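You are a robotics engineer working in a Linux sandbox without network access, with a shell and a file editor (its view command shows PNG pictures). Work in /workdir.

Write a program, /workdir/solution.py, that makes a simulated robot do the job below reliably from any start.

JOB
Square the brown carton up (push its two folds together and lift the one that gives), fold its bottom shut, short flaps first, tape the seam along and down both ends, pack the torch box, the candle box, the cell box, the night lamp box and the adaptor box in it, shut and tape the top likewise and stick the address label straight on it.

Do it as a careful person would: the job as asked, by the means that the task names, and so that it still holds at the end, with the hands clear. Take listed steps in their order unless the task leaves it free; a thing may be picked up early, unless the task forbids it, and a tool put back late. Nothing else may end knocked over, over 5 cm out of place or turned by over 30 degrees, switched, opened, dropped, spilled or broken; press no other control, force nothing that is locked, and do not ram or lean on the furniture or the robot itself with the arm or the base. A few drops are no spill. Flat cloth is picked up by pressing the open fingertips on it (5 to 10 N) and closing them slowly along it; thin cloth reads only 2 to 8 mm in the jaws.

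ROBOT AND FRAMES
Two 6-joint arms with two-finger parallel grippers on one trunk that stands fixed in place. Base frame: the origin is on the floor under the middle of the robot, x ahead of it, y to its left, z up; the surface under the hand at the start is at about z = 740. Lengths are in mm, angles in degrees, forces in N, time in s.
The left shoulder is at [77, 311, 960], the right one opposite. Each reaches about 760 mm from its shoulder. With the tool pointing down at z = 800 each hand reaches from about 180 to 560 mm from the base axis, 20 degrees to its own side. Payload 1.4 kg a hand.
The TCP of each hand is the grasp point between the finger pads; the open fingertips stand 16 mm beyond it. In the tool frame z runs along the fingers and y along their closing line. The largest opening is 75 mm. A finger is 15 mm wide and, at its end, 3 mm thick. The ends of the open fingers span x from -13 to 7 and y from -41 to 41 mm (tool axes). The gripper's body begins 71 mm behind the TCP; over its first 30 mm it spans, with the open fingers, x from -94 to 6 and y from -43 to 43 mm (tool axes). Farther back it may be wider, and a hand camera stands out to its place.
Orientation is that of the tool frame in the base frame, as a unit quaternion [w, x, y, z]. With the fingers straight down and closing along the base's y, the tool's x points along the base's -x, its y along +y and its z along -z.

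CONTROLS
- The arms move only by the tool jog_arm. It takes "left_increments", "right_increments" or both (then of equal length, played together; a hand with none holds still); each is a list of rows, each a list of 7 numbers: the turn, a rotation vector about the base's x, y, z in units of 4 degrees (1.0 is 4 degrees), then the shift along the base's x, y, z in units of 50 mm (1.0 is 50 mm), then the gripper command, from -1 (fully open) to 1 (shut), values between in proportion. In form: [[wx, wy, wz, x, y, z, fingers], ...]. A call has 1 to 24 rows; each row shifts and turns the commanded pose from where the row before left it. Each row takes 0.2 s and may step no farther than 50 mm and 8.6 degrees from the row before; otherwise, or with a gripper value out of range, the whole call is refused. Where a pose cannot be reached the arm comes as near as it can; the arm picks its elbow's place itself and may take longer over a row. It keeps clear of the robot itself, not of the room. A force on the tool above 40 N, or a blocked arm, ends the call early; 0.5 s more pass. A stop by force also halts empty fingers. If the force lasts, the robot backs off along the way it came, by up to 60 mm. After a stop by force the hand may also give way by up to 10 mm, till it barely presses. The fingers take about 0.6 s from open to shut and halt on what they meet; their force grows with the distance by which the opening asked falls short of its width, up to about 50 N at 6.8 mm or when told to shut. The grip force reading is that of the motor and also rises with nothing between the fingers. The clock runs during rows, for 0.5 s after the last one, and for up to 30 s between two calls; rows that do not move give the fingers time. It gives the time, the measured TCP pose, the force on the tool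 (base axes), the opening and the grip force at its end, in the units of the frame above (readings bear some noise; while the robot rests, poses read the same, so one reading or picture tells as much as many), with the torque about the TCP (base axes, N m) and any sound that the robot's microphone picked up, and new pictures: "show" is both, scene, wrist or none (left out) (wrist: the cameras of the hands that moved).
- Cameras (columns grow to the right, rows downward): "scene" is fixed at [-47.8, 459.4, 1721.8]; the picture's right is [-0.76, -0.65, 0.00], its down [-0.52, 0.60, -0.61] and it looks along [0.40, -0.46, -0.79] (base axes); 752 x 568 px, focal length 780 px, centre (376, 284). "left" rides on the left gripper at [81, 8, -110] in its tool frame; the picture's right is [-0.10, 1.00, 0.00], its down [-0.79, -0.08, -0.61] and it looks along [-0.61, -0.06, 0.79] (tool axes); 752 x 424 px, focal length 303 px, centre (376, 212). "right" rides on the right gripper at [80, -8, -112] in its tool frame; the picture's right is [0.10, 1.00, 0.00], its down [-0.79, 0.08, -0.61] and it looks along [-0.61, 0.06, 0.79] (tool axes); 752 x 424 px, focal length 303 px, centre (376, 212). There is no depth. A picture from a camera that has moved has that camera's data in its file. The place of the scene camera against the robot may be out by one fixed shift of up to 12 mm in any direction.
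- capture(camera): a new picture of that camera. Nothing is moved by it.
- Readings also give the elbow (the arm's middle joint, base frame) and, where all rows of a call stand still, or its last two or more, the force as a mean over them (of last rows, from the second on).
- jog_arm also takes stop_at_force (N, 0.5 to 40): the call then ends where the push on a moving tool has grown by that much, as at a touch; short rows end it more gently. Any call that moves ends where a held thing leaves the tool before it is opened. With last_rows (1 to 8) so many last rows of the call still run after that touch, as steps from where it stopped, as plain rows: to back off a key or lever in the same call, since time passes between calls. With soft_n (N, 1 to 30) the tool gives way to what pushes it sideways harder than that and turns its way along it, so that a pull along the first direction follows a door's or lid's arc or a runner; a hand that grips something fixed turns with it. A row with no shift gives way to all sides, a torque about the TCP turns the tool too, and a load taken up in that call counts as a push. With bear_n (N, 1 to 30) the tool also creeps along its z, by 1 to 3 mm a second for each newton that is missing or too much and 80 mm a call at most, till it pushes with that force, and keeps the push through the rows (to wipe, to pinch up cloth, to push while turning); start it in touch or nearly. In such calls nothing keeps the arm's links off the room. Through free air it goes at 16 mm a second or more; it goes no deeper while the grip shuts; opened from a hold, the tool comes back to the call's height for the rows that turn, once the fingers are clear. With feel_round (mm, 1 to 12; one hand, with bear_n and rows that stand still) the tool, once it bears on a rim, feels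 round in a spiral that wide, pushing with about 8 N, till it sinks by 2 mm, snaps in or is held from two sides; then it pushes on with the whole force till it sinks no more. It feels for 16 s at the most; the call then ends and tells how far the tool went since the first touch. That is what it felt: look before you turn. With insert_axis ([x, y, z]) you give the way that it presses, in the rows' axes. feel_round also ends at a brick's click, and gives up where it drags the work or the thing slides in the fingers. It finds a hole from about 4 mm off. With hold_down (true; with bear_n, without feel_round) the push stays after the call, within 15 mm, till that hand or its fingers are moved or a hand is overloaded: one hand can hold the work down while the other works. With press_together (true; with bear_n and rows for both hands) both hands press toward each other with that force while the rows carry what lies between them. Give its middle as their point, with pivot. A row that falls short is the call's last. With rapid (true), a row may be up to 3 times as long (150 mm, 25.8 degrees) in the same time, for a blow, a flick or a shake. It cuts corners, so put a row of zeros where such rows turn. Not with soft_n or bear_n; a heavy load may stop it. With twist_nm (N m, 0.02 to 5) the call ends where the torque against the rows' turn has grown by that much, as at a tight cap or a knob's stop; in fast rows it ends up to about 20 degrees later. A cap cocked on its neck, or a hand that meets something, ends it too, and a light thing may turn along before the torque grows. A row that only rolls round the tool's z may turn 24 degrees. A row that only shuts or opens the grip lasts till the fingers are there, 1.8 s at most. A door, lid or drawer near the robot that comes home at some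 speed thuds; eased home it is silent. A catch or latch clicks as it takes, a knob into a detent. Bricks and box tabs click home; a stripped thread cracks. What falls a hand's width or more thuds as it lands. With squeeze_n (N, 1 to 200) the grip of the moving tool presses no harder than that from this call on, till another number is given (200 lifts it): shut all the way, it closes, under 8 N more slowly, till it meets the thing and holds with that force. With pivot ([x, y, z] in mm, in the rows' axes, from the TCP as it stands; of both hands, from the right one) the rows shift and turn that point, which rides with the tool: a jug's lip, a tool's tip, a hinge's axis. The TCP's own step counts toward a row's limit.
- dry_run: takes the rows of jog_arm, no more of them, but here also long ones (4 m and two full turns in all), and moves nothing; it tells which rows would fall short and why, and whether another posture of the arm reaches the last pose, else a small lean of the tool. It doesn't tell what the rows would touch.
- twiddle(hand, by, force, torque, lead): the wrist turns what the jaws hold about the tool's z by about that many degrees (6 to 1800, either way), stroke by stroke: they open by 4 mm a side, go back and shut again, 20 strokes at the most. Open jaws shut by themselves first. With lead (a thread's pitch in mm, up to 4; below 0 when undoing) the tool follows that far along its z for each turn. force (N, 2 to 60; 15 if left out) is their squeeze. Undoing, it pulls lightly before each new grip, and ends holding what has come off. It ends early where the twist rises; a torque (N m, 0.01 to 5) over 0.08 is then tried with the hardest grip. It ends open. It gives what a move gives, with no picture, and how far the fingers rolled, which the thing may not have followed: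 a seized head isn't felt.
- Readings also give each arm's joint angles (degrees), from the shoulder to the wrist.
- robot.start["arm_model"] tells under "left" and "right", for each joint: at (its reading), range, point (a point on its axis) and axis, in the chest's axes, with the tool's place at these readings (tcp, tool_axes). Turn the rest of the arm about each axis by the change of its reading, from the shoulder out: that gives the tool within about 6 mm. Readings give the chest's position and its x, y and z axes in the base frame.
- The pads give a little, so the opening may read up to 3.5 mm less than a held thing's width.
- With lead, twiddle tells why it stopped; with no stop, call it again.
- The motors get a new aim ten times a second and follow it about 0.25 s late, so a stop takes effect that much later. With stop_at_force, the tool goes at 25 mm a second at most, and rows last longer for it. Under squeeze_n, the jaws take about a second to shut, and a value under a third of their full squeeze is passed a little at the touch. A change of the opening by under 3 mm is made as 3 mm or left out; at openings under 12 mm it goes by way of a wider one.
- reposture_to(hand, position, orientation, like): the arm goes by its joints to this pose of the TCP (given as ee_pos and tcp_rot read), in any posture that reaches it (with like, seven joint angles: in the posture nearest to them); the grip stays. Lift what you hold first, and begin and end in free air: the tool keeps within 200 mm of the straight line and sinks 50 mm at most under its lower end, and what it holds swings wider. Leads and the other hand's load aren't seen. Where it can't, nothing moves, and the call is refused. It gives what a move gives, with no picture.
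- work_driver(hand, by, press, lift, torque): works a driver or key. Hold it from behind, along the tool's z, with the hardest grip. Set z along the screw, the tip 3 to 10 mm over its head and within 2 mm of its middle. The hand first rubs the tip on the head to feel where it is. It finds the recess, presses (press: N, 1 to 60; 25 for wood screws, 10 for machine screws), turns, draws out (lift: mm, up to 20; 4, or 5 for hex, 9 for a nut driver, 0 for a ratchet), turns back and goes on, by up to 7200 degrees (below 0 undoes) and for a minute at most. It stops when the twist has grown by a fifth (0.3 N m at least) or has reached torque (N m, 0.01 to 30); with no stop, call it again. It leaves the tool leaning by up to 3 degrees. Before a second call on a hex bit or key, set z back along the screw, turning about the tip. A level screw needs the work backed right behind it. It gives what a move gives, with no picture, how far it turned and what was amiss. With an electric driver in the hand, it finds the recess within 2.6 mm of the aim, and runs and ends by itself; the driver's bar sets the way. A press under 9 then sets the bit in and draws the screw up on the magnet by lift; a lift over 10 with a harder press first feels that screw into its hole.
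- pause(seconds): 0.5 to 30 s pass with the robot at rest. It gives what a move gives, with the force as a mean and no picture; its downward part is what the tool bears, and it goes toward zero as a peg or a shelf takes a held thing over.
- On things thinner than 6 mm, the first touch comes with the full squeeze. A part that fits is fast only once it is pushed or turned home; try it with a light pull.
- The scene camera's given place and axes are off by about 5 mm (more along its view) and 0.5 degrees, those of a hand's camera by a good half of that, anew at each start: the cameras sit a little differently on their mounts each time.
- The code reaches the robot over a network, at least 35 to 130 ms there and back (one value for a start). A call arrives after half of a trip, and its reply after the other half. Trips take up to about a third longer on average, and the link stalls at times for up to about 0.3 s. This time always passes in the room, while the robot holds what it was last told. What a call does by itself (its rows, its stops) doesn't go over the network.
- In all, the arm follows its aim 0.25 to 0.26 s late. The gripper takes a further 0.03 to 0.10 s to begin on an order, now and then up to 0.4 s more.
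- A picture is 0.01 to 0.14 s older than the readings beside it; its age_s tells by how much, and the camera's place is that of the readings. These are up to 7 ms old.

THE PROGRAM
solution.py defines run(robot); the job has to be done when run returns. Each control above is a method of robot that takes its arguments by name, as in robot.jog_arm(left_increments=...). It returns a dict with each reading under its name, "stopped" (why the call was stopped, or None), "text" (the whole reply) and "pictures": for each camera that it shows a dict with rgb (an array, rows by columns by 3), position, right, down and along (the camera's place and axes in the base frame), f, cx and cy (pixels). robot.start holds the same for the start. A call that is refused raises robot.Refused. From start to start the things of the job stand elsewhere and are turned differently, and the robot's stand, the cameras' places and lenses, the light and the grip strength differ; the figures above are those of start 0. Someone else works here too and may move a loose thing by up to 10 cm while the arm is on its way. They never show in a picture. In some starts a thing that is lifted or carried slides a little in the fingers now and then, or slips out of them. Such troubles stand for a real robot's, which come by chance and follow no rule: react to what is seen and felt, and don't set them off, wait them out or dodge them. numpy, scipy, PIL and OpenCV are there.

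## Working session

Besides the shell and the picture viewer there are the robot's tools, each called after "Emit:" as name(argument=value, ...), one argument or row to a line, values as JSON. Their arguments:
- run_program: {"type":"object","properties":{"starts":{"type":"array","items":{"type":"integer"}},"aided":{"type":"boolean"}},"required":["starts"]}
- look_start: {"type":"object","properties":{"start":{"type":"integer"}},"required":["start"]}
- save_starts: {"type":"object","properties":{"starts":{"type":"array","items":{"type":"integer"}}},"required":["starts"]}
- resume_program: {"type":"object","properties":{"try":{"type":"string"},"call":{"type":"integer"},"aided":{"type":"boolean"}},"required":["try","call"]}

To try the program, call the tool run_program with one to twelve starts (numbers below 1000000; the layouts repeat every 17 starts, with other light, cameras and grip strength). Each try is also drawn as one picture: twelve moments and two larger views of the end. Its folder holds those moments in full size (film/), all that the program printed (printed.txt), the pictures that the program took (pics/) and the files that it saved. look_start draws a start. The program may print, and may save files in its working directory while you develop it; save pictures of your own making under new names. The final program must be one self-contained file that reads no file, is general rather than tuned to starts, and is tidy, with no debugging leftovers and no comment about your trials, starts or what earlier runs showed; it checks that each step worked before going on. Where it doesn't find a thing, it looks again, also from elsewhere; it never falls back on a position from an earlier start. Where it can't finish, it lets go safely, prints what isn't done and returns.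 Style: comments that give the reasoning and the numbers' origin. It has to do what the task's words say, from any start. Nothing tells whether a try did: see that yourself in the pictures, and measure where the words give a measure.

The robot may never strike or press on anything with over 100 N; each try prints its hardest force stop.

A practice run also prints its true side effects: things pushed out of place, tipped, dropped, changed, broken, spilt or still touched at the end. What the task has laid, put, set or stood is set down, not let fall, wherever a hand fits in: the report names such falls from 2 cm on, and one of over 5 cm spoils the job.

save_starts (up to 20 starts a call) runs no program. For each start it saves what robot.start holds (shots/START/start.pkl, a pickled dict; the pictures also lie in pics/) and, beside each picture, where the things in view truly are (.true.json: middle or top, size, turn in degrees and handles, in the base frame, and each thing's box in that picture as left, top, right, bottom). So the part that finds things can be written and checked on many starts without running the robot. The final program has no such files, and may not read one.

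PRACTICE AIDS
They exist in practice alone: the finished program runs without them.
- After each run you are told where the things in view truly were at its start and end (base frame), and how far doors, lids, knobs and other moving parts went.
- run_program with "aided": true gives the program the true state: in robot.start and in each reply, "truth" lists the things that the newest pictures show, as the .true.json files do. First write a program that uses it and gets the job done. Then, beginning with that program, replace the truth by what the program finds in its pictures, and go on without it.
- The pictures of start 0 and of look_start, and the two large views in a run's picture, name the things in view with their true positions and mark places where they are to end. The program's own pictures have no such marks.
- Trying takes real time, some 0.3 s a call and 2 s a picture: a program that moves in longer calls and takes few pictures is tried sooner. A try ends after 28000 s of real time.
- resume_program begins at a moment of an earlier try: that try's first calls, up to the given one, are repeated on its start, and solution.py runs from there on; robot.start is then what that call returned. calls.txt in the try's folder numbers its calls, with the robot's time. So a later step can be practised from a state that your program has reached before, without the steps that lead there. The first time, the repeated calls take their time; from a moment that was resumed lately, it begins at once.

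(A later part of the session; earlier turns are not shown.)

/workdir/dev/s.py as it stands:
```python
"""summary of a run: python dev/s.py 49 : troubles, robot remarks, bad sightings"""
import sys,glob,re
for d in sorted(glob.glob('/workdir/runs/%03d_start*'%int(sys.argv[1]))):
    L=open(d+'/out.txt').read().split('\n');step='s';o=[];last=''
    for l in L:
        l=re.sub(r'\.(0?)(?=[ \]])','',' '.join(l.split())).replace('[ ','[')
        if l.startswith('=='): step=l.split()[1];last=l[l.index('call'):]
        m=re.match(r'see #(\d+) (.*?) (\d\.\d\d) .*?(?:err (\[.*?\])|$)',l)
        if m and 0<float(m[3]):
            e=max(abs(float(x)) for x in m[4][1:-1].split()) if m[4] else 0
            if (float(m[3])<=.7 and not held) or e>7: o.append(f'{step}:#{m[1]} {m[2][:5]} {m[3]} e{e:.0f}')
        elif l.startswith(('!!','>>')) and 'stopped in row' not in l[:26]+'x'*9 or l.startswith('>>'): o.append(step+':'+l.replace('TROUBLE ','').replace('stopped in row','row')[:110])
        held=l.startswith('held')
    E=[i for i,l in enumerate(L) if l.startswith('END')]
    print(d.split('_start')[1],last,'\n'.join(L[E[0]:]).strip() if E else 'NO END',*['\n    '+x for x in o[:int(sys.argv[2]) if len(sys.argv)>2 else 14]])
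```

Emit:
run_program(
  starts=[68,69,72,73,76,77,78,79],
  aided=true,
)

```text
start 68: the program ran to its end; ended at 492 s after 300 calls; force stops 0; side effects: none; picture: runs/060_start68/film.png
truly, at the start (base frame, mm): brown carton middle [357.0, -87.0, 742.0], turned -98.0 degrees; torch box middle [278.0, 232.0, 759.0], turned 166.0 degrees; brown carton inside top [313.0, -81.0, 818.0], turned -98.0 degrees; candle box middle [258.0, 123.0, 755.0], turned 158.0 degrees; cell box middle [394.0, 113.0, 752.0], turned -142.0 degrees; night lamp box middle [498.0, 177.0, 760.0], turned 177.0 degrees; adaptor box middle [508.0, 80.0, 760.0], turned -115.0 degrees; address label middle [618.0, -350.0, 815.0], turned -74.0 degrees; brown carton back bottom flap middle [249.0, -224.0, 751.0], turned to 0.0 degrees (shut 90.0, open 0.0); brown carton back wall middle [337.0, -236.0, 751.0], turned to 178.0 degrees (shut 90.0, open 0.0); brown carton front bottom flap middle [269.0, -76.0, 742.0], turned to 0.0 degrees (shut 90.0, open 0.0); brown carton left bottom flap middle [277.0, -41.0, 748.0], turned to 0.0 degrees (shut 90.0, open 0.0); brown carton left wall middle [361.0, -52.0, 748.0], turned to 2.0 degrees (shut 90.0, open 0.0); brown carton right bottom flap middle [248.0, -260.0, 744.0], turned to -0.0 degrees (shut 90.0, open 0.0); brown carton right wall middle [333.0, -271.0, 744.0], turned to 2.0 degrees (shut 90.0, open 0.0); brown carton back top flap middle [425.0, -247.0, 751.0], turned to 0.0 degrees (shut 90.0, open 0.0)
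truly, at the end (base frame, mm): brown carton middle [440.0, -26.0, 866.0], turned -61.0 degrees; torch box middle [278.0, 232.0, 759.0], turned 166.0 degrees; brown carton inside top [507.0, 12.0, 911.0], turned -61.0 degrees; candle box middle [258.0, 123.0, 755.0], turned 158.0 degrees; night lamp box middle [565.0, 216.0, 760.0], turned -177.0 degrees; adaptor box middle [412.0, 264.0, 760.0], turned -11.0 degrees; address label middle [618.0, -350.0, 815.0], turned -74.0 degrees; lantern hood middle [405.0, 580.0, 874.0], turned -90.0 degrees; leaking battery middle [325.0, 430.0, 771.0], turned -90.0 degrees; red tape gun middle [392.0, -435.0, 769.0], turned -3.0 degrees; brown carton front bottom flap middle [436.0, -29.0, 955.0], turned to -8.7 degrees (shut 90.0, open 0.0); brown carton left wall middle [454.0, 106.0, 866.0], turned to 87.4 degrees (shut 90.0, open 0.0); lantern globe middle [405.0, 580.0, 834.0], turned -90.0 degrees; brown carton left bottom flap middle [471.0, 73.0, 907.0], turned to 98.6 degrees (shut 90.0, open 0.0); reflector middle [405.0, 580.0, 820.0], turned -90.0 degrees; lamp unit middle [405.0, 580.0, 821.0], turned -90.0 degrees
truly, parts that move: brown carton back bottom flap turns from 90 (shut) to 0 (open) degrees: 0 at the start, -13.3 to 90.7 on the way, 53.1 at the end; brown carton back wall turns from 90 (shut) to 0 (open) degrees: 178 at the start, 45.9 to 178 on the way, 92.6 at the end; brown carton front bottom flap turns from 90 (shut) to 0 (open) degrees: 0 at the start, -21.8 to 18.5 on the way, -8.7 at the end; brown carton left bottom flap turns from 90 (shut) to 0 (open) degrees: 0 at the start, 0 to 162.6 on the way, 98.6 at the end; brown carton left wall turns from 90 (shut) to 0 (open) degrees: 2 at the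 start, 2 to 134.1 on the way, 87.4 at the end; brown carton right bottom flap turns from 90 (shut) to 0 (open) degrees: -0 at the start, -0.8 to 147.8 on the way, 89 at the end; brown carton right wall turns from 90 (shut) to 0 (open) degrees: 2 at the start, 2 to 134.1 on the way, 87.4 at the end; brown carton back top flap turns from 90 (shut) to 0 (open) degrees: 0 at the start, 0 to 19 on the way, 7.1 at the end

start 69: the program ran to its end; ended at 1012 s after 636 calls; force stops 0; side effects: none; picture: runs/060_start69/film.png
truly, at the start (base frame, mm): brown carton middle [285.0, -4.0, 742.0], turned -91.0 degrees; torch box middle [236.0, 354.0, 759.0], turned -23.0 degrees; brown carton inside top [241.0, -3.0, 818.0], turned -91.0 degrees; candle box middle [294.0, 196.0, 755.0], turned -8.0 degrees; cell box middle [460.0, 220.0, 752.0], turned -161.0 degrees; night lamp box middle [463.0, 332.0, 760.0], turned -158.0 degrees; adaptor box middle [513.0, 43.0, 760.0], turned 20.0 degrees; address label middle [503.0, -177.0, 815.0], turned -105.0 degrees; brown carton left wall middle [286.0, 31.0, 748.0], turned to 2.0 degrees (shut 90.0, open 0.0); brown carton left bottom flap middle [201.0, 32.0, 748.0], turned to 0.0 degrees (shut 90.0, open 0.0); brown carton front bottom flap middle [196.0, -3.0, 742.0], turned to 0.0 degrees (shut 90.0, open 0.0); brown carton left top flap middle [371.0, 30.0, 748.0], turned to 0.0 degrees (shut 90.0, open 0.0); brown carton front top flap middle [374.0, -5.0, 742.0], turned to 0.0 degrees (shut 90.0, open 0.0); brown carton back wall middle [283.0, -154.0, 751.0], turned to 178.0 degrees (shut 90.0, open 0.0); brown carton back bottom flap middle [194.0, -153.0, 751.0], turned to 0.0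 degrees (shut 90.0, open 0.0); brown carton back top flap middle [372.0, -155.0, 751.0], turned to 0.0 degrees (shut 90.0, open 0.0)
truly, at the end (base frame, mm): brown carton middle [392.0, 267.0, 866.0], turned -112.0 degrees; torch box middle [236.0, 354.0, 759.0], turned -23.0 degrees; brown carton inside top [464.0, 239.0, 911.0], turned -112.0 degrees; candle box middle [587.0, 263.0, 755.0], turned -98.0 degrees; cell box middle [337.0, 374.0, 752.0], turned -128.0 degrees; adaptor box middle [584.0, 130.0, 760.0], turned -89.0 degrees; address label middle [503.0, -177.0, 815.0], turned -105.0 degrees; brown carton front bottom flap middle [428.0, 253.0, 917.0], turned to 90.3 degrees (shut 90.0, open 0.0); brown carton left bottom flap middle [491.0, 307.0, 913.0], turned to 90.0 degrees (shut 90.0, open 0.0); brown carton right bottom flap middle [437.0, 170.0, 913.0], turned to 90.0 degrees (shut 90.0, open 0.0); brown carton back bottom flap middle [500.0, 225.0, 917.0], turned to 90.3 degrees (shut 90.0, open 0.0); brown carton left wall middle [505.0, 343.0, 866.0], turned to 89.9 degrees (shut 90.0, open 0.0); brown carton right wall middle [423.0, 135.0, 866.0], turned to 89.9 degrees (shut 90.0, open 0.0); red tape gun middle [333.0, -305.0, 769.0], turned -65.0 degrees; brown carton front top flap middle [392.0, 267.0, 778.0], turned to 0.4 degrees (shut 90.0, open 0.0); brown carton back wall middle [535.0, 211.0, 866.0], turned to 90.1 degrees (shut 90.0, open 0.0)
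truly, parts that move: brown carton left wall turns from 90 (shut) to 0 (open) degrees: 2 at the start, 2 to 95.4 on the way, 89.9 at the end; brown carton left bottom flap turns from 90 (shut) to 0 (open) degrees: 0 at the start, 0 to 146.6 on the way, 90 at the end; brown carton front bottom flap turns from 90 (shut) to 0 (open) degrees: 0 at the start, -0.1 to 90.4 on the way, 90.3 at the end; brown carton left top flap turns from 90 (shut) to 0 (open) degrees: 0 at the start, 0 to 2.4 on the way, 1.4 at the end; brown carton front top flap turns from 90 (shut) to 0 (open) degrees: 0 at the start, -5.7 to 1.2 on the way, 0.4 at the end; brown carton back wall turns from 90 (shut) to 0 (open) degrees: 178 at the start, 45 to 178 on the way, 90.1 at the end; brown carton back bottom flap turns from 90 (shut) to 0 (open) degrees: 0 at the start, -13.9 to 90.4 on the way, 90.3 at the end; brown carton back top flap turns from 90 (shut) to 0 (open) degrees: 0 at the start, 0 to 17.9 on the way, 8.1 at the end

start 72: the program ran to its end; ended at 1487 s after 938 calls; force stops 0; side effects: none; picture: runs/060_start72/film.png
truly, at the start (base frame, mm): brown carton middle [379.0, 41.0, 742.0], turned -103.0 degrees; torch box middle [344.0, 352.0, 759.0], turned -49.0 degrees; brown carton inside top [335.0, 51.0, 818.0], turned -103.0 degrees; candle box middle [366.0, 217.0, 755.0], turned -7.0 degrees; cell box middle [452.0, 317.0, 752.0], turned 84.0 degrees; night lamp box middle [585.0, 126.0, 760.0], turned -53.0 degrees; adaptor box middle [523.0, 226.0, 760.0], turned -73.0 degrees; address label middle [538.0, -218.0, 815.0], turned -102.0 degrees; lantern hood middle [405.0, 630.0, 874.0], turned -90.0 degrees; lantern globe middle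 [405.0, 630.0, 834.0], turned -90.0 degrees; reflector middle [405.0, 630.0, 820.0], turned -90.0 degrees; brown carton back bottom flap middle [259.0, -86.0, 751.0], turned to 0.0 degrees (shut 90.0, open 0.0); lamp unit middle [405.0, 630.0, 821.0], turned -90.0 degrees; screw collar middle [405.0, 630.0, 797.0], turned -90.0 degrees; brown carton back wall middle [346.0, -105.0, 751.0], turned to 178.0 degrees (shut 90.0, open 0.0); leaking battery middle [325.0, 480.0, 771.0], turned -90.0 degrees
truly, at the end (base frame, mm): brown carton middle [476.0, 171.0, 792.0], turned -23.0 degrees; address label middle [446.0, 100.0, 845.0], turned -113.0 degrees; brown carton left top flap middle [382.0, 129.0, 839.0], turned to 90.9 degrees (shut 90.0, open 0.0); red tape gun middle [423.0, -414.0, 769.0], turned -1.0 degrees; leaking battery middle [325.0, 480.0, 771.0], turned -90.0 degrees; brown carton front top flap middle [461.0, 135.0, 843.0], turned to 90.3 degrees (shut 90.0, open 0.0); brown carton left wall middle [346.0, 142.0, 792.0], turned to 87.5 degrees (shut 90.0, open 0.0); lantern hood middle [405.0, 630.0, 874.0], turned -90.0 degrees; lantern globe middle [405.0, 630.0, 834.0], turned -90.0 degrees; scrap tray middle [475.0, 465.0, 755.0], turned -93.0 degrees; brown carton back top flap middle [437.0, 62.0, 843.0], turned to 90.3 degrees (shut 90.0, open 0.0); label feeder middle [564.0, -224.0, 777.0], turned -102.0 degrees; reflector middle [405.0, 630.0, 820.0], turned -90.0 degrees; lamp unit middle [405.0, 630.0, 821.0], turned -90.0 degrees; screw collar middle [405.0, 630.0, 797.0], turned -90.0 degrees; brown carton right top flap middle [517.0, 69.0, 839.0], turned to 90.0 degrees (shut 90.0, open 0.0)
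truly, parts that move: brown carton back bottom flap turns from 90 (shut) to 0 (open) degrees: 0 at the start, -11.4 to 90.4 on the way, 90 at the end; brown carton back wall turns from 90 (shut) to 0 (open) degrees: 178 at the start, 45 to 178 on the way, 92.5 at the end; brown carton front bottom flap turns from 90 (shut) to 0 (open) degrees: 0 at the start, -0.7 to 90.4 on the way, 90.2 at the end; brown carton left bottom flap turns from 90 (shut) to 0 (open) degrees: 0 at the start, 0 to 143.5 on the way, 89.7 at the end; brown carton back top flap turns from 90 (shut) to 0 (open) degrees: 0 at the start, -5.3 to 90.3 on the way, 90.3 at the end; brown carton left wall turns from 90 (shut) to 0 (open) degrees: 2 at the start, 2 to 93.1 on the way, 87.5 at the end; brown carton front top flap turns from 90 (shut) to 0 (open) degrees: 0 at the start, -1 to 90.4 on the way, 90.3 at the end; brown carton left top flap turns from 90 (shut) to 0 (open) degrees: 0 at the start, 0 to 150.6 on the way, 90.9 at the end

start 73: the program ran to its end; ended at 1228 s after 781 calls; force stops 0; side effects: none; picture: runs/060_start73/film.png
truly, at the start (base frame, mm): brown carton middle [410.0, 35.0, 742.0], turned -90.0 degrees; torch box middle [402.0, 399.0, 759.0], turned -8.0 degrees; brown carton inside top [365.0, 35.0, 818.0], turned -90.0 degrees; candle box middle [284.0, 288.0, 755.0], turned 93.0 degrees; cell box middle [648.0, 256.0, 752.0], turned -21.0 degrees; night lamp box middle [490.0, 240.0, 760.0], turned -4.0 degrees; adaptor box middle [606.0, 55.0, 760.0], turned -100.0 degrees; address label middle [630.0, -210.0, 815.0], turned -90.0 degrees; brown carton left bottom flap middle [325.0, 70.0, 748.0], turned to 0.0 degrees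 (shut 90.0, open 0.0); red tape gun middle [439.0, -351.0, 769.0], turned 2.0 degrees; brown carton left wall middle [410.0, 70.0, 748.0], turned to 2.0 degrees (shut 90.0, open 0.0); brown carton front bottom flap middle [321.0, 35.0, 742.0], turned to 0.0 degrees (shut 90.0, open 0.0); brown carton left top flap middle [495.0, 70.0, 748.0], turned to 0.0 degrees (shut 90.0, open 0.0); brown carton front top flap middle [499.0, 35.0, 742.0], turned to 0.0 degrees (shut 90.0, open 0.0); brown carton right bottom flap middle [325.0, -150.0, 744.0], turned to -0.0 degrees (shut 90.0, open 0.0); brown carton right wall middle [410.0, -150.0, 744.0], turned to 2.0 degrees (shut 90.0, open 0.0)
truly, at the end (base frame, mm): brown carton middle [464.0, 110.0, 792.0], turned -28.0 degrees; address label middle [428.0, 42.0, 845.0], turned -117.0 degrees; red tape gun middle [441.0, -350.0, 769.0], turned 1.0 degrees; brown carton left top flap middle [366.0, 77.0, 839.0], turned to 90.4 degrees (shut 90.0, open 0.0); leaking battery middle [375.0, 530.0, 771.0], turned -90.0 degrees; brown carton front top flap middle [446.0, 76.0, 843.0], turned to 90.3 degrees (shut 90.0, open 0.0); brown carton left wall middle [332.0, 93.0, 792.0], turned to 87.4 degrees (shut 90.0, open 0.0); lantern hood middle [455.0, 680.0, 874.0], turned -90.0 degrees; brown carton back top flap middle [415.0, 5.0, 843.0], turned to 90.3 degrees (shut 90.0, open 0.0); scrap tray middle [525.0, 515.0, 755.0], turned -93.0 degrees; brown carton back wall middle [397.0, -29.0, 792.0], turned to 92.6 degrees (shut 90.0, open 0.0); lantern globe middle [455.0, 680.0, 834.0], turned -90.0 degrees
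truly, parts that move: brown carton left bottom flap turns from 90 (shut) to 0 (open) degrees: 0 at the start, -0.1 to 151.5 on the way, 89.7 at the end; brown carton left wall turns from 90 (shut) to 0 (open) degrees: 2 at the start, 2 to 96.4 on the way, 87.4 at the end; brown carton front bottom flap turns from 90 (shut) to 0 (open) degrees: 0 at the start, -1.4 to 90.4 on the way, 90.2 at the end; brown carton left top flap turns from 90 (shut) to 0 (open) degrees: 0 at the start, 0 to 149.6 on the way, 90.4 at the end; brown carton front top flap turns from 90 (shut) to 0 (open) degrees: 0 at the start, -1.6 to 90.3 on the way, 90.3 at the end; brown carton right bottom flap turns from 90 (shut) to 0 (open) degrees: -0 at the start, -1 to 145.7 on the way, 89.7 at the end; brown carton right wall turns from 90 (shut) to 0 (open) degrees: 2 at the start, 2 to 135 on the way, 87.4 at the end; brown carton back bottom flap turns from 90 (shut) to 0 (open) degrees: 0 at the start, -12.7 to 90.3 on the way, 90 at the end

start 76: the program ran to its end; ended at 481 s after 318 calls; force stops 0; side effects: none; picture: runs/060_start76/film.png
truly, at the start (base frame, mm): brown carton middle [432.0, 21.0, 742.0], turned -119.0 degrees; torch box middle [355.0, 309.0, 759.0], turned 134.0 degrees; brown carton inside top [393.0, 43.0, 818.0], turned -119.0 degrees; candle box middle [325.0, 206.0, 755.0], turned -2.0 degrees; cell box middle [480.0, 302.0, 752.0], turned -168.0 degrees; night lamp box middle [574.0, 205.0, 760.0], turned -175.0 degrees; adaptor box middle [624.0, 298.0, 760.0], turned -56.0 degrees; address label middle [601.0, -161.0, 815.0], turned -85.0 degrees; brown carton left bottom flap middle [374.0, 93.0, 748.0], turned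 to 0.0 degrees (shut 90.0, open 0.0); brown carton front bottom flap middle [354.0, 64.0, 742.0], turned to 0.0 degrees (shut 90.0, open 0.0); red tape gun middle [420.0, -336.0, 769.0], turned -11.0 degrees; brown carton left wall middle [449.0, 52.0, 748.0], turned to 2.0 degrees (shut 90.0, open 0.0); brown carton right top flap middle [418.0, -182.0, 744.0], turned to -0.0 degrees (shut 90.0, open 0.0); brown carton left top flap middle [524.0, 11.0, 748.0], turned to 0.0 degrees (shut 90.0, open 0.0); brown carton back bottom flap middle [282.0, -68.0, 751.0], turned to 0.0 degrees (shut 90.0, open 0.0); leaking battery middle [375.0, 530.0, 771.0], turned -90.0 degrees
truly, at the end (base frame, mm): brown carton middle [410.0, 25.0, 866.0], turned -161.0 degrees; torch box middle [355.0, 309.0, 759.0], turned 134.0 degrees; brown carton inside top [436.0, -48.0, 911.0], turned -161.0 degrees; candle box middle [551.0, 384.0, 755.0], turned 0.0 degrees; cell box middle [480.0, 302.0, 752.0], turned -168.0 degrees; night lamp box middle [277.0, 229.0, 760.0], turned 92.0 degrees; adaptor box middle [624.0, 298.0, 760.0], turned -56.0 degrees; address label middle [601.0, -161.0, 815.0], turned -85.0 degrees; brown carton back bottom flap middle [460.0, -133.0, 953.0], turned to -17.1 degrees (shut 90.0, open 0.0); brown carton right bottom flap middle [364.0, -74.0, 913.0], turned to 89.5 degrees (shut 90.0, open 0.0); brown carton back wall middle [456.0, -122.0, 866.0], turned to 92.1 degrees (shut 90.0, open 0.0); brown carton right wall middle [328.0, -86.0, 866.0], turned to 87.9 degrees (shut 90.0, open 0.0); red tape gun middle [420.0, -336.0, 769.0], turned -11.0 degrees; leaking battery middle [375.0, 530.0, 771.0], turned -90.0 degrees; brown carton front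 bottom flap middle [420.0, -4.0, 939.0], turned to 53.3 degrees (shut 90.0, open 0.0); brown carton left bottom flap middle [502.0, -23.0, 914.0], turned to 88.7 degrees (shut 90.0, open 0.0)
truly, parts that move: brown carton left bottom flap turns from 90 (shut) to 0 (open) degrees: 0 at the start, 0 to 145.1 on the way, 88.7 at the end; brown carton front bottom flap turns from 90 (shut) to 0 (open) degrees: 0 at the start, -2.4 to 90.5 on the way, 53.3 at the end; brown carton left wall turns from 90 (shut) to 0 (open) degrees: 2 at the start, 2 to 100 on the way, 87.9 at the end; brown carton right top flap turns from 90 (shut) to 0 (open) degrees: -0 at the start, -0.7 to -0 on the way, -0.7 at the end; brown carton left top flap turns from 90 (shut) to 0 (open) degrees: 0 at the start, 0 to 0 on the way, 0 at the end; brown carton back bottom flap turns from 90 (shut) to 0 (open) degrees: 0 at the start, -37.9 to 27.6 on the way, -17.1 at the end; brown carton right wall turns from 90 (shut) to 0 (open) degrees: 2 at the start, 2 to 135 on the way, 87.9 at the end; brown carton back top flap turns from 90 (shut) to 0 (open) degrees: 0 at the start, -21.4 to 1 on the way, -7.8 at the end

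start 77: the program ran to its end; ended at 597 s after 340 calls; force stops 0; side effects: none; picture: runs/060_start77/film.png
truly, at the start (base frame, mm): brown carton middle [360.0, -115.0, 742.0], turned -90.0 degrees; torch box middle [267.0, 222.0, 759.0], turned -105.0 degrees; brown carton inside top [315.0, -115.0, 818.0], turned -90.0 degrees; candle box middle [271.0, 74.0, 755.0], turned 72.0 degrees; cell box middle [409.0, 175.0, 752.0], turned -121.0 degrees; night lamp box middle [531.0, 195.0, 760.0], turned 128.0 degrees; adaptor box middle [480.0, 59.0, 760.0], turned -140.0 degrees; address label middle [580.0, -360.0, 815.0], turned -90.0 degrees; lantern hood middle [405.0, 530.0, 874.0], turned -90.0 degrees; lantern globe middle [405.0, 530.0, 834.0], turned -90.0 degrees; reflector middle [405.0, 530.0, 820.0], turned -90.0 degrees; lamp unit middle [405.0, 530.0, 821.0], turned -90.0 degrees; leaking battery middle [325.0, 380.0, 771.0], turned -90.0 degrees; screw collar middle [405.0, 530.0, 797.0], turned -90.0 degrees; brown carton left bottom flap middle [275.0, -80.0, 748.0], turned to 0.0 degrees (shut 90.0, open 0.0); brown carton front bottom flap middle [271.0, -115.0, 742.0], turned to 0.0 degrees (shut 90.0, open 0.0)
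truly, at the end (base frame, mm): brown carton middle [405.0, -44.0, 744.0], turned 157.0 degrees; torch box middle [267.0, 222.0, 759.0], turned -105.0 degrees; candle box middle [271.0, 74.0, 755.0], turned 72.0 degrees; cell box middle [237.0, -43.0, 752.0], turned 100.0 degrees; night lamp box middle [619.0, 218.0, 760.0], turned -143.0 degrees; adaptor box middle [348.0, 229.0, 760.0], turned -138.0 degrees; address label middle [580.0, -360.0, 815.0], turned -90.0 degrees; brown carton back top flap middle [366.0, -130.0, 893.0], turned to 1.5 degrees (shut 90.0, open 0.0); lantern hood middle [405.0, 530.0, 874.0], turned -90.0 degrees; leaking battery middle [325.0, 380.0, 771.0], turned -90.0 degrees; lantern globe middle [405.0, 530.0, 834.0], turned -90.0 degrees; reflector middle [405.0, 530.0, 820.0], turned -90.0 degrees; lamp unit middle [405.0, 530.0, 821.0], turned -90.0 degrees; brown carton left top flap middle [472.0, -168.0, 818.0], turned to 0.3 degrees (shut 90.0, open 0.0); screw collar middle [405.0, 530.0, 797.0], turned -90.0 degrees; brown carton back wall middle [400.0, -48.0, 897.0], turned to 91.2 degrees (shut 90.0, open 0.0)
truly, parts that move: brown carton left bottom flap turns from 90 (shut) to 0 (open) degrees: 0 at the start, 0 to 148.4 on the way, 88.5 at the end; brown carton front bottom flap turns from 90 (shut) to 0 (open) degrees: 0 at the start, -6.4 to 24.4 on the way, -4.9 at the end; brown carton left wall turns from 90 (shut) to 0 (open) degrees: 2 at the start, 2 to 135 on the way, 88.8 at the end; brown carton back bottom flap turns from 90 (shut) to 0 (open) degrees: 0 at the start, -12.1 to 58.8 on the way, 28.5 at the end; brown carton back wall turns from 90 (shut) to 0 (open) degrees: 178 at the start, 45 to 178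 on the way, 91.2 at the end; brown carton left top flap turns from 90 (shut) to 0 (open) degrees: 0 at the start, 0 to 0.3 on the way, 0.3 at the end; brown carton front top flap turns from 90 (shut) to 0 (open) degrees: 0 at the start, -21.7 to 7.5 on the way, 2 at the end; brown carton right wall turns from 90 (shut) to 0 (open) degrees: 2 at the start, 2 to 135 on the way, 88.8 at the end

start 78: the program ran to its end; ended at 535 s after 321 calls; force stops 0; side effects: none; picture: runs/060_start78/film.png
truly, at the start (base frame, mm): brown carton middle [377.0, -77.0, 742.0], turned -84.0 degrees; torch box middle [500.0, 255.0, 759.0], turned 158.0 degrees; brown carton inside top [333.0, -81.0, 818.0], turned -84.0 degrees; candle box middle [376.0, 134.0, 755.0], turned 164.0 degrees; cell box middle [605.0, 89.0, 752.0], turned -116.0 degrees; night lamp box middle [671.0, 215.0, 760.0], turned -164.0 degrees; adaptor box middle [597.0, -139.0, 760.0], turned -12.0 degrees; address label middle [677.0, -294.0, 815.0], turned -78.0 degrees; brown carton back wall middle [392.0, -226.0, 751.0], turned to 178.0 degrees (shut 90.0, open 0.0); brown carton back bottom flap middle [303.0, -234.0, 751.0], turned to 0.0 degrees (shut 90.0, open 0.0); brown carton front bottom flap middle [289.0, -85.0, 742.0], turned to 0.0 degrees (shut 90.0, open 0.0); brown carton right wall middle [395.0, -261.0, 744.0], turned to 2.0 degrees (shut 90.0, open 0.0); brown carton left wall middle [374.0, -42.0, 748.0], turned to 2.0 degrees (shut 90.0, open 0.0); leaking battery middle [425.0, 430.0, 771.0], turned -90.0 degrees; brown carton right bottom flap middle [311.0, -269.0, 744.0], turned to -0.0 degrees (shut 90.0, open 0.0); brown carton left bottom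 flap middle [289.0, -50.0, 748.0], turned to 0.0 degrees (shut 90.0, open 0.0)
truly, at the end (base frame, mm): brown carton middle [428.0, -66.0, 896.0], turned -4.0 degrees; torch box middle [500.0, 255.0, 759.0], turned 158.0 degrees; candle box middle [376.0, 134.0, 755.0], turned 164.0 degrees; cell box middle [605.0, 89.0, 752.0], turned -116.0 degrees; night lamp box middle [671.0, 215.0, 760.0], turned -164.0 degrees; adaptor box middle [352.0, 258.0, 760.0], turned 53.0 degrees; address label middle [677.0, -294.0, 815.0], turned -78.0 degrees; brown carton front top flap middle [421.0, -155.0, 895.0], turned to 0.4 degrees (shut 90.0, open 0.0); leaking battery middle [425.0, 430.0, 771.0], turned -90.0 degrees; brown carton left top flap middle [309.0, -142.0, 818.0], turned to 0.2 degrees (shut 90.0, open 0.0); lantern hood middle [505.0, 580.0, 874.0], turned -90.0 degrees; lantern globe middle [505.0, 580.0, 834.0], turned -90.0 degrees; brown carton right top flap middle [532.0, -159.0, 819.0], turned to -0.0 degrees (shut 90.0, open 0.0); reflector middle [505.0, 580.0, 820.0], turned -90.0 degrees; lamp unit middle [505.0, 580.0, 821.0], turned -90.0 degrees; brown carton left wall middle [316.0, -57.0, 819.0], turned to 90.4 degrees (shut 90.0, open 0.0)
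truly, parts that move: brown carton back wall turns from 90 (shut) to 0 (open) degrees: 178 at the start, 45 to 178 on the way, 89.6 at the end; brown carton back bottom flap turns from 90 (shut) to 0 (open) degrees: 0 at the start, -41.2 to 17.4 on the way, -0.5 at the end; brown carton front bottom flap turns from 90 (shut) to 0 (open) degrees: 0 at the start, -4.9 to 59 on the way, 23.5 at the end; brown carton right wall turns from 90 (shut) to 0 (open) degrees: 2 at the start, 2 to 135 on the way, 90.4 at the end; brown carton left wall turns from 90 (shut) to 0 (open) degrees: 2 at the start, 2 to 101.5 on the way, 90.4 at the end; brown carton right bottom flap turns from 90 (shut) to 0 (open) degrees: -0 at the start, -0.9 to 160.5 on the way, 96.1 at the end; brown carton left bottom flap turns from 90 (shut) to 0 (open) degrees: 0 at the start, 0 to 162.9 on the way, 97.7 at the end; brown carton back top flap turns from 90 (shut) to 0 (open) degrees: 0 at the start, -10.8 to 8.4 on the way, 1.1 at the end

start 79: the program ran to its end; ended at 1119 s after 726 calls; force stops 0; side effects: none; picture: runs/060_start79/film.png
truly, at the start (base frame, mm): brown carton middle [460.0, -15.0, 742.0], turned -90.0 degrees; torch box middle [384.0, 353.0, 759.0], turned 41.0 degrees; brown carton inside top [415.0, -15.0, 818.0], turned -90.0 degrees; candle box middle [386.0, 142.0, 755.0], turned -165.0 degrees; cell box middle [592.0, 301.0, 752.0], turned -104.0 degrees; night lamp box middle [641.0, 46.0, 760.0], turned -143.0 degrees; adaptor box middle [696.0, 241.0, 760.0], turned -77.0 degrees; address label middle [680.0, -260.0, 815.0], turned -90.0 degrees; brown carton back bottom flap middle [371.0, -165.0, 751.0], turned to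 0.0 degrees (shut 90.0, open 0.0); brown carton front bottom flap middle [371.0, -15.0, 742.0], turned to 0.0 degrees (shut 90.0, open 0.0); brown carton left bottom flap middle [375.0, 20.0, 748.0], turned to 0.0 degrees (shut 90.0, open 0.0); brown carton right bottom flap middle [375.0, -200.0, 744.0], turned to -0.0 degrees (shut 90.0, open 0.0); brown carton back wall middle [460.0, -165.0, 751.0], turned to 178.0 degrees (shut 90.0, open 0.0); brown carton left wall middle [460.0, 20.0, 748.0], turned to 2.0 degrees (shut 90.0, open 0.0); brown carton right wall middle [460.0, -200.0, 744.0], turned to 2.0 degrees (shut 90.0, open 0.0); brown carton back top flap middle [549.0, -165.0, 751.0], turned to 0.0 degrees (shut 90.0, open 0.0)
truly, at the end (base frame, mm): brown carton middle [298.0, 49.0, 792.0], turned 138.0 degrees; torch box middle [351.0, 55.0, 766.0], turned -37.0 degrees; candle box middle [394.0, 105.0, 762.0], turned 138.0 degrees; cell box middle [367.0, 131.0, 787.0], turned 137.0 degrees; night lamp box middle [356.0, 38.0, 805.0], turned 139.0 degrees; adaptor box middle [419.0, 83.0, 799.0], turned -42.0 degrees; address label middle [680.0, -260.0, 815.0], turned -90.0 degrees; brown carton right top flap middle [265.0, 182.0, 877.0], turned to 1.3 degrees (shut 90.0, open 0.0); brown carton back top flap middle [394.0, 164.0, 881.0], turned to 5.1 degrees (shut 90.0, open 0.0); red tape gun middle [367.0, -363.0, 769.0], turned -78.0 degrees; brown carton right wall middle [264.0, 183.0, 792.0], turned to 87.7 degrees (shut 90.0, open 0.0); brown carton back wall middle [397.0, 167.0, 792.0], turned to 92.3 degrees (shut 90.0, open 0.0); brown carton front top flap middle [296.0, 47.0, 881.0], turned to -4.8 degrees (shut 90.0, open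 0.0); leaking battery middle [425.0, 480.0, 771.0], turned -90.0 degrees; brown carton left top flap middle [429.0, 33.0, 877.0], turned to 1.4 degrees (shut 90.0, open 0.0); brown carton right bottom flap middle [294.0, 158.0, 746.0], turned to 90.4 degrees (shut 90.0, open 0.0)
truly, parts that move: brown carton back bottom flap turns from 90 (shut) to 0 (open) degrees: 0 at the start, -10.9 to 90.5 on the way, 90.1 at the end; brown carton front bottom flap turns from 90 (shut) to 0 (open) degrees: 0 at the start, -23.8 to 90.4 on the way, 90.1 at the end; brown carton left bottom flap turns from 90 (shut) to 0 (open) degrees: 0 at the start, 0 to 147.2 on the way, 89.8 at the end; brown carton right bottom flap turns from 90 (shut) to 0 (open) degrees: -0 at the start, -0.6 to 155.5 on the way, 90.4 at the end; brown carton back wall turns from 90 (shut) to 0 (open) degrees: 178 at the start, 45 to 178 on the way, 92.3 at the end; brown carton left wall turns from 90 (shut) to 0 (open) degrees: 2 at the start, 2 to 102.2 on the way, 87.7 at the end; brown carton right wall turns from 90 (shut) to 0 (open) degrees: 2 at the start, 2 to 135 on the way, 87.7 at the end; brown carton back top flap turns from 90 (shut) to 0 (open) degrees: 0 at the start, 0 to 19.6 on the way, 5.1 at the end
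```

```bash
cd /workdir; python dev/s.py 60 16
```

```text
68 call 177 t=286 cpu=37 END 2 folding its bottom: the carton has been moved 
    s:#43 table 0.66 e0 
    2:!! a flap jams 
    2:!! a flap jams 
    2:!! the carton has been moved
69 call 338 t=579 cpu=112 END 3 taping its bottom: stopped in row 12 (left hand): the arm was blocked (hand on something outside); the commanded pose is now the measured one 
    s:#43 table 0.61 e0 
    1:>> 210 right hand out of reach, approached as far as the arm can: row 1 (row 1: the arm can't take that pose f 
    2:!! a flap sprang open again 
    3:#371 gun 0.70 e6 
    3:>> 399 the left forearm leant on something, up to 7 N 
    3:>> 400 the left forearm leant on something, up to 13 N 
    3:>> 402 right hand out of reach, approached as far as the arm can: row 2 (row 2: the arm would meet the other a 
    3:>> 405 row 8 (left hand): the arm was blocked (hand on something outside); the commanded pose is now the measu 
    3:>> 471 the left forearm leant on something, up to 6 N 
    3:>> 472 the left forearm leant on something, up to 12 N 
    3:>> 474 right hand out of reach, approached as far as the arm can: row 3 (row 3: the arm would meet the other a 
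    3:>> 477 row 6 (left hand): the arm was blocked (hand on something outside); the commanded pose is now the measu 
    3:>> 544 right hand out of reach, approached as far as the arm can: row 4 (row 4: the arm would meet the other a 
    3:>> 547 row 8 (left hand): the arm was blocked (hand on something outside); the commanded pose is now the measu 
    3:>> 600 right hand out of reach, approached as far as the arm can: row 2 (row 2: the arm would meet the other a 
    3:>> 615 right hand out of reach, approached as far as the arm can: row 2 (row 2: the arm would meet the other a
72 call 931 t=1483 cpu=182 END all done 
    s:#43 table 0.65 e0 
    2:>> 252 right hand out of reach, approached as far as the arm can: row 3 (row 3: the arm would meet the other a 
    2:>> REFUSED 252 reposture_to it found no way there; nothing moved 
    2:>> REFUSED 252 reposture_to it found no way there; nothing moved 
    3:#328 gun 0.64 e4 
    6:#443 torch 0.68 e7 
    8:#521 cell  0.68 e9 
    8:!! hold corrected 
    8:!! no room to pack the cell box 
    10:#606 adapt 0.62 e7 
    10:!! hold corrected 
    12:#710 gun 0.62 e3 
    12:>> 730 left hand out of reach, approached as far as the arm can: row 5 (row 5: the arm would meet the other ar 
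    12:>> REFUSED 730 reposture_to it found no way there; nothing moved 
    12:>> 749 row 4 (right hand): the arm was blocked; the commanded pose is now the measured one 
    12:>> 778 row 6 (right hand): the held thing left the tool; the commanded pose is now the measured one
73 call 779 t=1225 cpu=139 END all done 
    6:#362 torch 0.77 e10 
    6:#365 torch 0.75 e8 
    6:!! something is in the hand's way 
    6:#379 torch 0.79 e10 
    6:#382 torch 0.71 e84 
    6:!! the torch box has been moved 
    6:#397 torch 0.78 e10 
    6:!! something is in the hand's way 
    6:#414 torch 0.78 e10 
    7:#455 candl 0.70 e10 
    7:#462 candl 0.63 e3 
    12:#663 gun 0.70 e2
76 call 175 t=275 cpu=33 END 2 folding its bottom: a flap jams 
    s:#43 table 0.69 e0 
    2:!! a flap jams 
    2:!! a flap jams 
    2:!! a flap jams
77 call 221 t=379 cpu=50 END 2 folding its bottom: no room to fold the flaps 
    s:#43 table 0.70 e0 
    0:>> 128 row 5 (right hand): the held thing left the tool; the commanded pose is now the measured one 
    2:!! a flap jams 
    2:!! a flap jams 
    2:#330 carto 0.66 e125 
    2:!! no room to fold the flaps
78 call 166 t=268 cpu=34 END 2 folding its bottom: a flap jams 
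    s:#43 table 0.51 e0 
    2:!! a flap jams 
    2:!! a flap jams 
    2:!! a flap jams
79 call 652 t=1000 cpu=127 END 11 folding the top: a flap jams 
    2:!! a flap jams 
    3:!! the carton has been moved 
    8:!! the cell box has been moved 
    10:>> 590 row 4 (left hand): the held thing left the tool; the commanded pose is now the measured one 
    10:>> 591 stopped (left hand): the held thing left the tool; the commanded pose is now the measured one 
    10:!! in let_go the adaptor box does not go down 
    10:#638 adapt 0.80 e8 
    11:!! a flap jams 
    11:!! a flap jams 
    11:!! a flap jams
```

```bash
cd /workdir && for s in 68 76 77 78 79; do echo "=== $s"; awk '/^== 2/{f=1} f{print} /TROUBLE/{if(f)exit}' runs/060_start$s/out.txt | grep -v "^ *view" | sed -E 's/ rw=[0-9]+//g; s/\. / /g; s/  +/ /g; s/(\| )+/| /g' | cut -c1-170 | tail -n +2 | tail -22; done
```

```text
=== 68
 see #183 carton 0.96 [430 -20 866.] -37.3 c 83.4 [-2 -1 -1 1.] err [ 0 1 -0.] | [374, -72, 866] yaw -37.0 tilt 90 lw=83
 6 l [-6 -1 1.] 2.3 r [-6 -1 -3.] 2.3
 20 l [ 7 0 -7.] 4.4 r [ 8 -0 -7.] 4.7
 40 l [ 3 0 -7.] 5.4 r [ 8 1 -8.] 7.0
 #190 [376, -72, 866] yaw -37.0 tilt 90 fbf=-2 lbf=37 lw=83 rbf=30
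 60 l [ 5 1 -7.] 6.9 r [ 5 0 -7.] 8.3
 #192 [377, -72, 866] yaw -37.0 tilt 90 bbf=-5 fbf=-6 lbf=55 lw=83 rbf=52
 80 l [-8 -1 7.] 4.4 r [-18 -8 2.] 3.0
 96 l [-2 0 4.] 3.7 r [-5 -7 4.] 2.0
 115 l [-0 1 2.] 3.5 r [ 5 -6 3.] 3.6
 132 l [-3 -0 -0.] 2.8 r [ 6 -2 -5.] 5.2
 143 l [ 1 -0 -0.] 3.8 r [-0 -2 -4.] 5.1
 150.0 l [-5 -1 -1.] 3.8 r [-1 -2 -4.] 4.7
 150.0 l [-5 -1 -1.] 3.8 r [-1 -2 -4.] 4.3
 #200 [377, -71, 866] yaw -38.0 tilt 90 bbf=-3 fbf=-2 lbf=148 lw=88 rbf=148
 see #207 carton 0.93 [429 -17 863.] -38.7 c 87.7 [87 -4 90 1.] err [ 0 0 -4.] | [376, -71, 866] yaw -38.0 tilt 90 bbf=-3 fbf=-2 lbf=89 lw=88 rbf=89
 plan fold the flaps [ 15 50 -32.2 -22.2 -0.2 -29.9 -3 28 50 -3.4 -9.3 -15.8 -19.6 0.4] risk 0.21
 see #213 carton 0.92 [430 -20 865.] -39.1 c 88.1 [86 -6 85 1.] err [ 1 -2 -2.] | [376, -71, 866] yaw -38.0 tilt 90 bbf=-3 fbf=-2 lbf=89 lw=88 rbf=89
 4 l [-4 4 -1.] 2.7 r [-6 -2 0.] 2.1
 12 l [ 3 3 -3.] 3.7 r [ 4 -1 -5.] 3.3
 25 l [11 3 -6.] 7.1 r [ 10 -1 -13.] 6.4
!! TROUBLE a flap jams
=== 76
 143 l [-1 1 -1.] 3.8 r [ 1 0 -4.] 3.9
 150.0 l [-3 0 -1.] 3.8 r [ 0 1 -4.] 4.0
 150.0 l [-3 0 -1.] 3.8 r [ 0 1 -4.] 4.0
 #198 [488, 67, 866] yaw 144.0 tilt 90 fbf=-2 lbf=144 lw=87 rbf=147
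 see #205 carton 0.96 [440 3 863.] -35.8 c 87.5 [87 -3 93 -1.] err [ 2 -1 -3.] | [489, 67, 866] yaw 144.0 tilt 90 fbf=-2 lbf=89 lw=87 rbf=92
 plan fold the flaps [ 9 48.5 -29 -18.3 -0.3 3.1 -0 9.9 50 22.8 -12.1 -8.6 -64.2 1.1] risk 0.31
 see #211 carton 0.93 [437 4 864.] -35.8 c 87.5 [86 -2 93 -3.] err [-1 -0 -2.] | [489, 67, 866] yaw 144.0 tilt 90 fbf=-2 lbf=89 lw=87 rbf=92
 4 l [-4 2 -1.] 2.7 r [-6 -3 -1.] 2.3
 12 l [ 4 2 -1.] 3.8 r [ 4 -2 -6.] 3.6
 25 l [13 2 -4.] 7.5 r [ 12 -2 -11.] 7.1
 42 l [ 6 2 -5.] 9.4 r [ 11 -2 -14.] 10.0
 #218 [489, 71, 866] yaw 144.0 tilt 90 bbf=25 fbf=38 lbf=88 lw=88 rbf=90
 #219 [489, 71, 866] yaw 144.0 tilt 90 bbf=25 fbf=38 lbf=88 lw=88 rbf=90
 60 l [-6 3 -7.] 7.4
 #221 [490, 72, 866] yaw 144.0 tilt 90 bbf=28 fbf=72 ftf=3 lbf=89 lw=88 rbf=90
 74 l [-7 1 -3.] 5.4
 86 l [-1 -1 -4.] 5.0
 #224 [494, 77, 866] yaw 144.0 tilt 90 bbf=20 fbf=90 ftf=8 lbf=90 lw=88 rbf=90
 60 r [ 11 1 -19.] 9.3
 #228 [499, 84, 865] yaw 144.0 tilt 89 bbf=16 fbf=90 ftf=14 lbf=90 lw=88 rbf=90
 74 r [10 5 3.] 10.0
!! TROUBLE a flap jams
=== 77
 60 l [ 3 1 -6.] 7.7 r [-0 -1 -5.] 6.8
 #235 [492, 31, 866] yaw 143.0 tilt 90 bbf=-4 fbf=-4 lbf=57 lw=85 rbf=59
 80 l [-6 -1 6.] 5.9 r [-15 -6 13.] 2.3
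 96 l [-4 0 1.] 4.6 r [-3 -5 11.] 2.0
 115 l [-6 0 -5.] 2.8 r [ 3 -3 8.] 3.0
 132 l [ 1 0 -1.] 3.0 r [ 5 2 -1.] 4.3
 143 l [-2 -0 -1.] 3.8 r [-2 2 -1.] 3.8
 150.0 l [-5 -0 -1.] 3.8 r [-0 2 -1.] 3.8
 150.0 l [-6 -0 -1.] 3.8 r [-2 2 0.] 3.8
 #243 [487, 34, 866] yaw 143.0 tilt 90 bbf=-2 fbf=-2 lbf=147 lw=87 rbf=150
 see #250 carton 0.94 [437 -28 862.] -37.3 c 87.4 [90 -4 93 0.] err [ 2 -1 -3.] | [487, 34, 866] yaw 143.0 tilt 90 bbf=-2 fbf=-2 lbf=94 lw=87 rbf=94
 plan fold the flaps [ 28 50 -32.2 -18.5 -0.9 4.7 -2.1 15.4 49.4 20.9 -7 -11 -69.4 -3 ] risk 0.25
 see #256 carton 0.94 [435 -28 866.] -37.4 c 87.5 [89 -3 89 -3.] err [ 0 -1 -0.] | [487, 34, 866] yaw 143.0 tilt 90 bbf=-2 fbf=-2 lbf=94 lw=87 rbf=94
 4 l [-3 3 -2.] 3.0 r [-6 -3 1.] 2.3
 12 l [ 4 2 -4.] 4.3 r [ 4 -2 -5.] 3.5
 25 l [13 2 -6.] 8.1 r [ 11 -1 -10.] 6.8
 42 l [ 14 0 -12.] 10.0 r [ 8 -1 -11.] 9.2
 #264 [487, 33, 866] yaw 142.0 tilt 90 bbf=34 btf=2 fbf=23 lbf=90 lw=87 rbf=90
 #265 [487, 33, 866] yaw 142.0 tilt 90 bbf=34 btf=2 fbf=23 lbf=90 lw=87 rbf=90
 60 l [ 22 -0 -13.] 10.0
 #267 [483, 28, 866] yaw 142.0 tilt 90 bbf=40 btf=7 fbf=24 ftf=-5 lbf=90 lw=87 rbf=90
!! TROUBLE a flap jams
=== 78
 40 l [ 3 1 -9.] 6.1 r [11 1 -8.] 7.2
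 #179 [368, -103, 866] yaw -40.0 tilt 90 fbf=-2 lbf=38 lw=84 rbf=24
 60 l [ 5 2 -10.] 7.5 r [ 3 0 -5.] 8.2
 #181 [368, -103, 866] yaw -40.0 tilt 90 bbf=-4 fbf=-5 lbf=56 lw=84 rbf=53
 80 l [-10 1 5.] 4.3 r [-17 -7 6.] 3.1
 96 l [-2 1 3.] 3.6 r [-5 -6 7.] 2.0
 115 l [-2 2 1.] 3.1 r [ 4 -4 5.] 3.3
 132 l [-2 1 -1.] 2.6 r [ 4 1 -4.] 4.4
 143 l [0 1 0.] 3.8 r [-2 0 -3.] 3.8
 150.0 l [-7 -0 -2.] 3.8 r [-1 0 -3.] 3.8
 150.0 l [-7 0 -3.] 3.8 r [-1 0 -3.] 3.8
 #189 [367, -103, 866] yaw -41.0 tilt 90 bbf=-2 fbf=-2 lbf=147 lw=88 rbf=150
 see #196 carton 0.97 [424 -41 862.] -41.4 c 87.6 [87 -3 88 0.] err [ 2 0 -4.] | [367, -103, 866] yaw -41.0 tilt 90 bbf=-2 btf=2 fbf=-2 lbf=89 lw=88 rbf=91
 plan fold the flaps [ 26.8 50 -34.8 -19.3 -0.1 -63.5 -1.7 24.7 50 -0.7 35.1 11.4 1.6 -2.2] risk 0.25
 see #202 carton 0.95 [421 -40 865.] -41.6 c 88.0 [86 -3 85 -1.] err [-1 2 -1.] | [367, -103, 866] yaw -41.0 tilt 90 bbf=-2 btf=2 fbf=-2 lbf=89 lw=88 rbf=91
 4 l [-5 6 -4.] 2.5 r [-3 1 1.] 3.1
 12 l [ 3 5 -5.] 3.5 r [ 4 -1 -3.] 4.4
 25 l [12 4 -8.] 7.0 r [11 -3 -7.] 7.6
 42 l [ 15 1 -14.] 10.0 r [ 3 -5 -11.] 8.5
 #209 [366, -106, 866] yaw -40.0 tilt 90 bbf=17 fbf=44 ftf=2 lbf=89 lw=88 rbf=91
 #210 [366, -106, 866] yaw -40.0 tilt 90 bbf=17 fbf=44 ftf=2 lbf=89 lw=88 rbf=91
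!! TROUBLE a flap jams
=== 79
 143 l [1 1 0.] 3.8 r [-1 4 -6.] 4.3
 150.0 l [-5 0 -3.] 3.8 r [-1 4 -6.] 3.9
 150.0 l [-5 0 -3.] 3.8 r [-1 4 -5.] 3.8
 #188 [370, -78, 866] yaw -38.0 tilt 90 lbf=146 lw=88 rbf=155
 see #195 carton 0.94 [428 -19 863.] -39.0 c 87.4 [90 -2 88 -0.] err [ 0 1 -3.] | [370, -78, 866] yaw -38.0 tilt 90 btf=2 lbf=89 lw=88 rbf=94
 plan fold the flaps [ 12.1 50 -31 -21.5 -0.1 4.7 -2.7 23.7 48.7 15.8 23.6 12.9 6.5 -3 ] risk 0.19
 see #201 carton 0.91 [425 -18 865.] -39.5 c 88.3 [89 -4 85 -1.] err [-3 1 -1.] | [370, -78, 866] yaw -38.0 tilt 90 btf=2 lbf=89 lw=88 rbf=94
 4 l [-5 5 -2.] 2.5 r [-4 -1 -0.] 2.8
 12 l [ 3 4 -4.] 3.4 r [ 5 -2 -5.] 4.2
 25 l [12 4 -8.] 7.0 r [ 10 -2 -11.] 7.3
 42 l [ 7 4 -11.] 9.0 r [ 11 -2 -22.] 10.0
 #208 [373, -73, 866] yaw -38.0 tilt 90 bbf=39 btf=5 fbf=16 ftf=-4 lbf=89 lw=88 rbf=94
 #209 [373, -73, 866] yaw -38.0 tilt 90 bbf=39 btf=5 fbf=16 ftf=-4 lbf=89 lw=88 rbf=94
 60 l [ -7 4 -14.] 6.8
 #211 [373, -73, 866] yaw -38.0 tilt 90 bbf=76 btf=6 fbf=16 ftf=-4 lbf=89 lw=88 rbf=94
 74 l [-11 0 -5.] 3.6
 86 l [-0 -1 -1.] 3.5
 #214 [380, -65, 866] yaw -39.0 tilt 90 bbf=90 btf=6 fbf=6 ftf=-2 lbf=90 lw=88 rbf=94
 60 r [ 4 -2 -22.] 7.2
 #218 [387, -56, 866] yaw -39.0 tilt 90 bbf=90 btf=14 fbf=3 ftf=-10 lbf=91 lw=88 rbf=94
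 74 r [14 -1 -6.] 10.0
!! TROUBLE a flap jams
```

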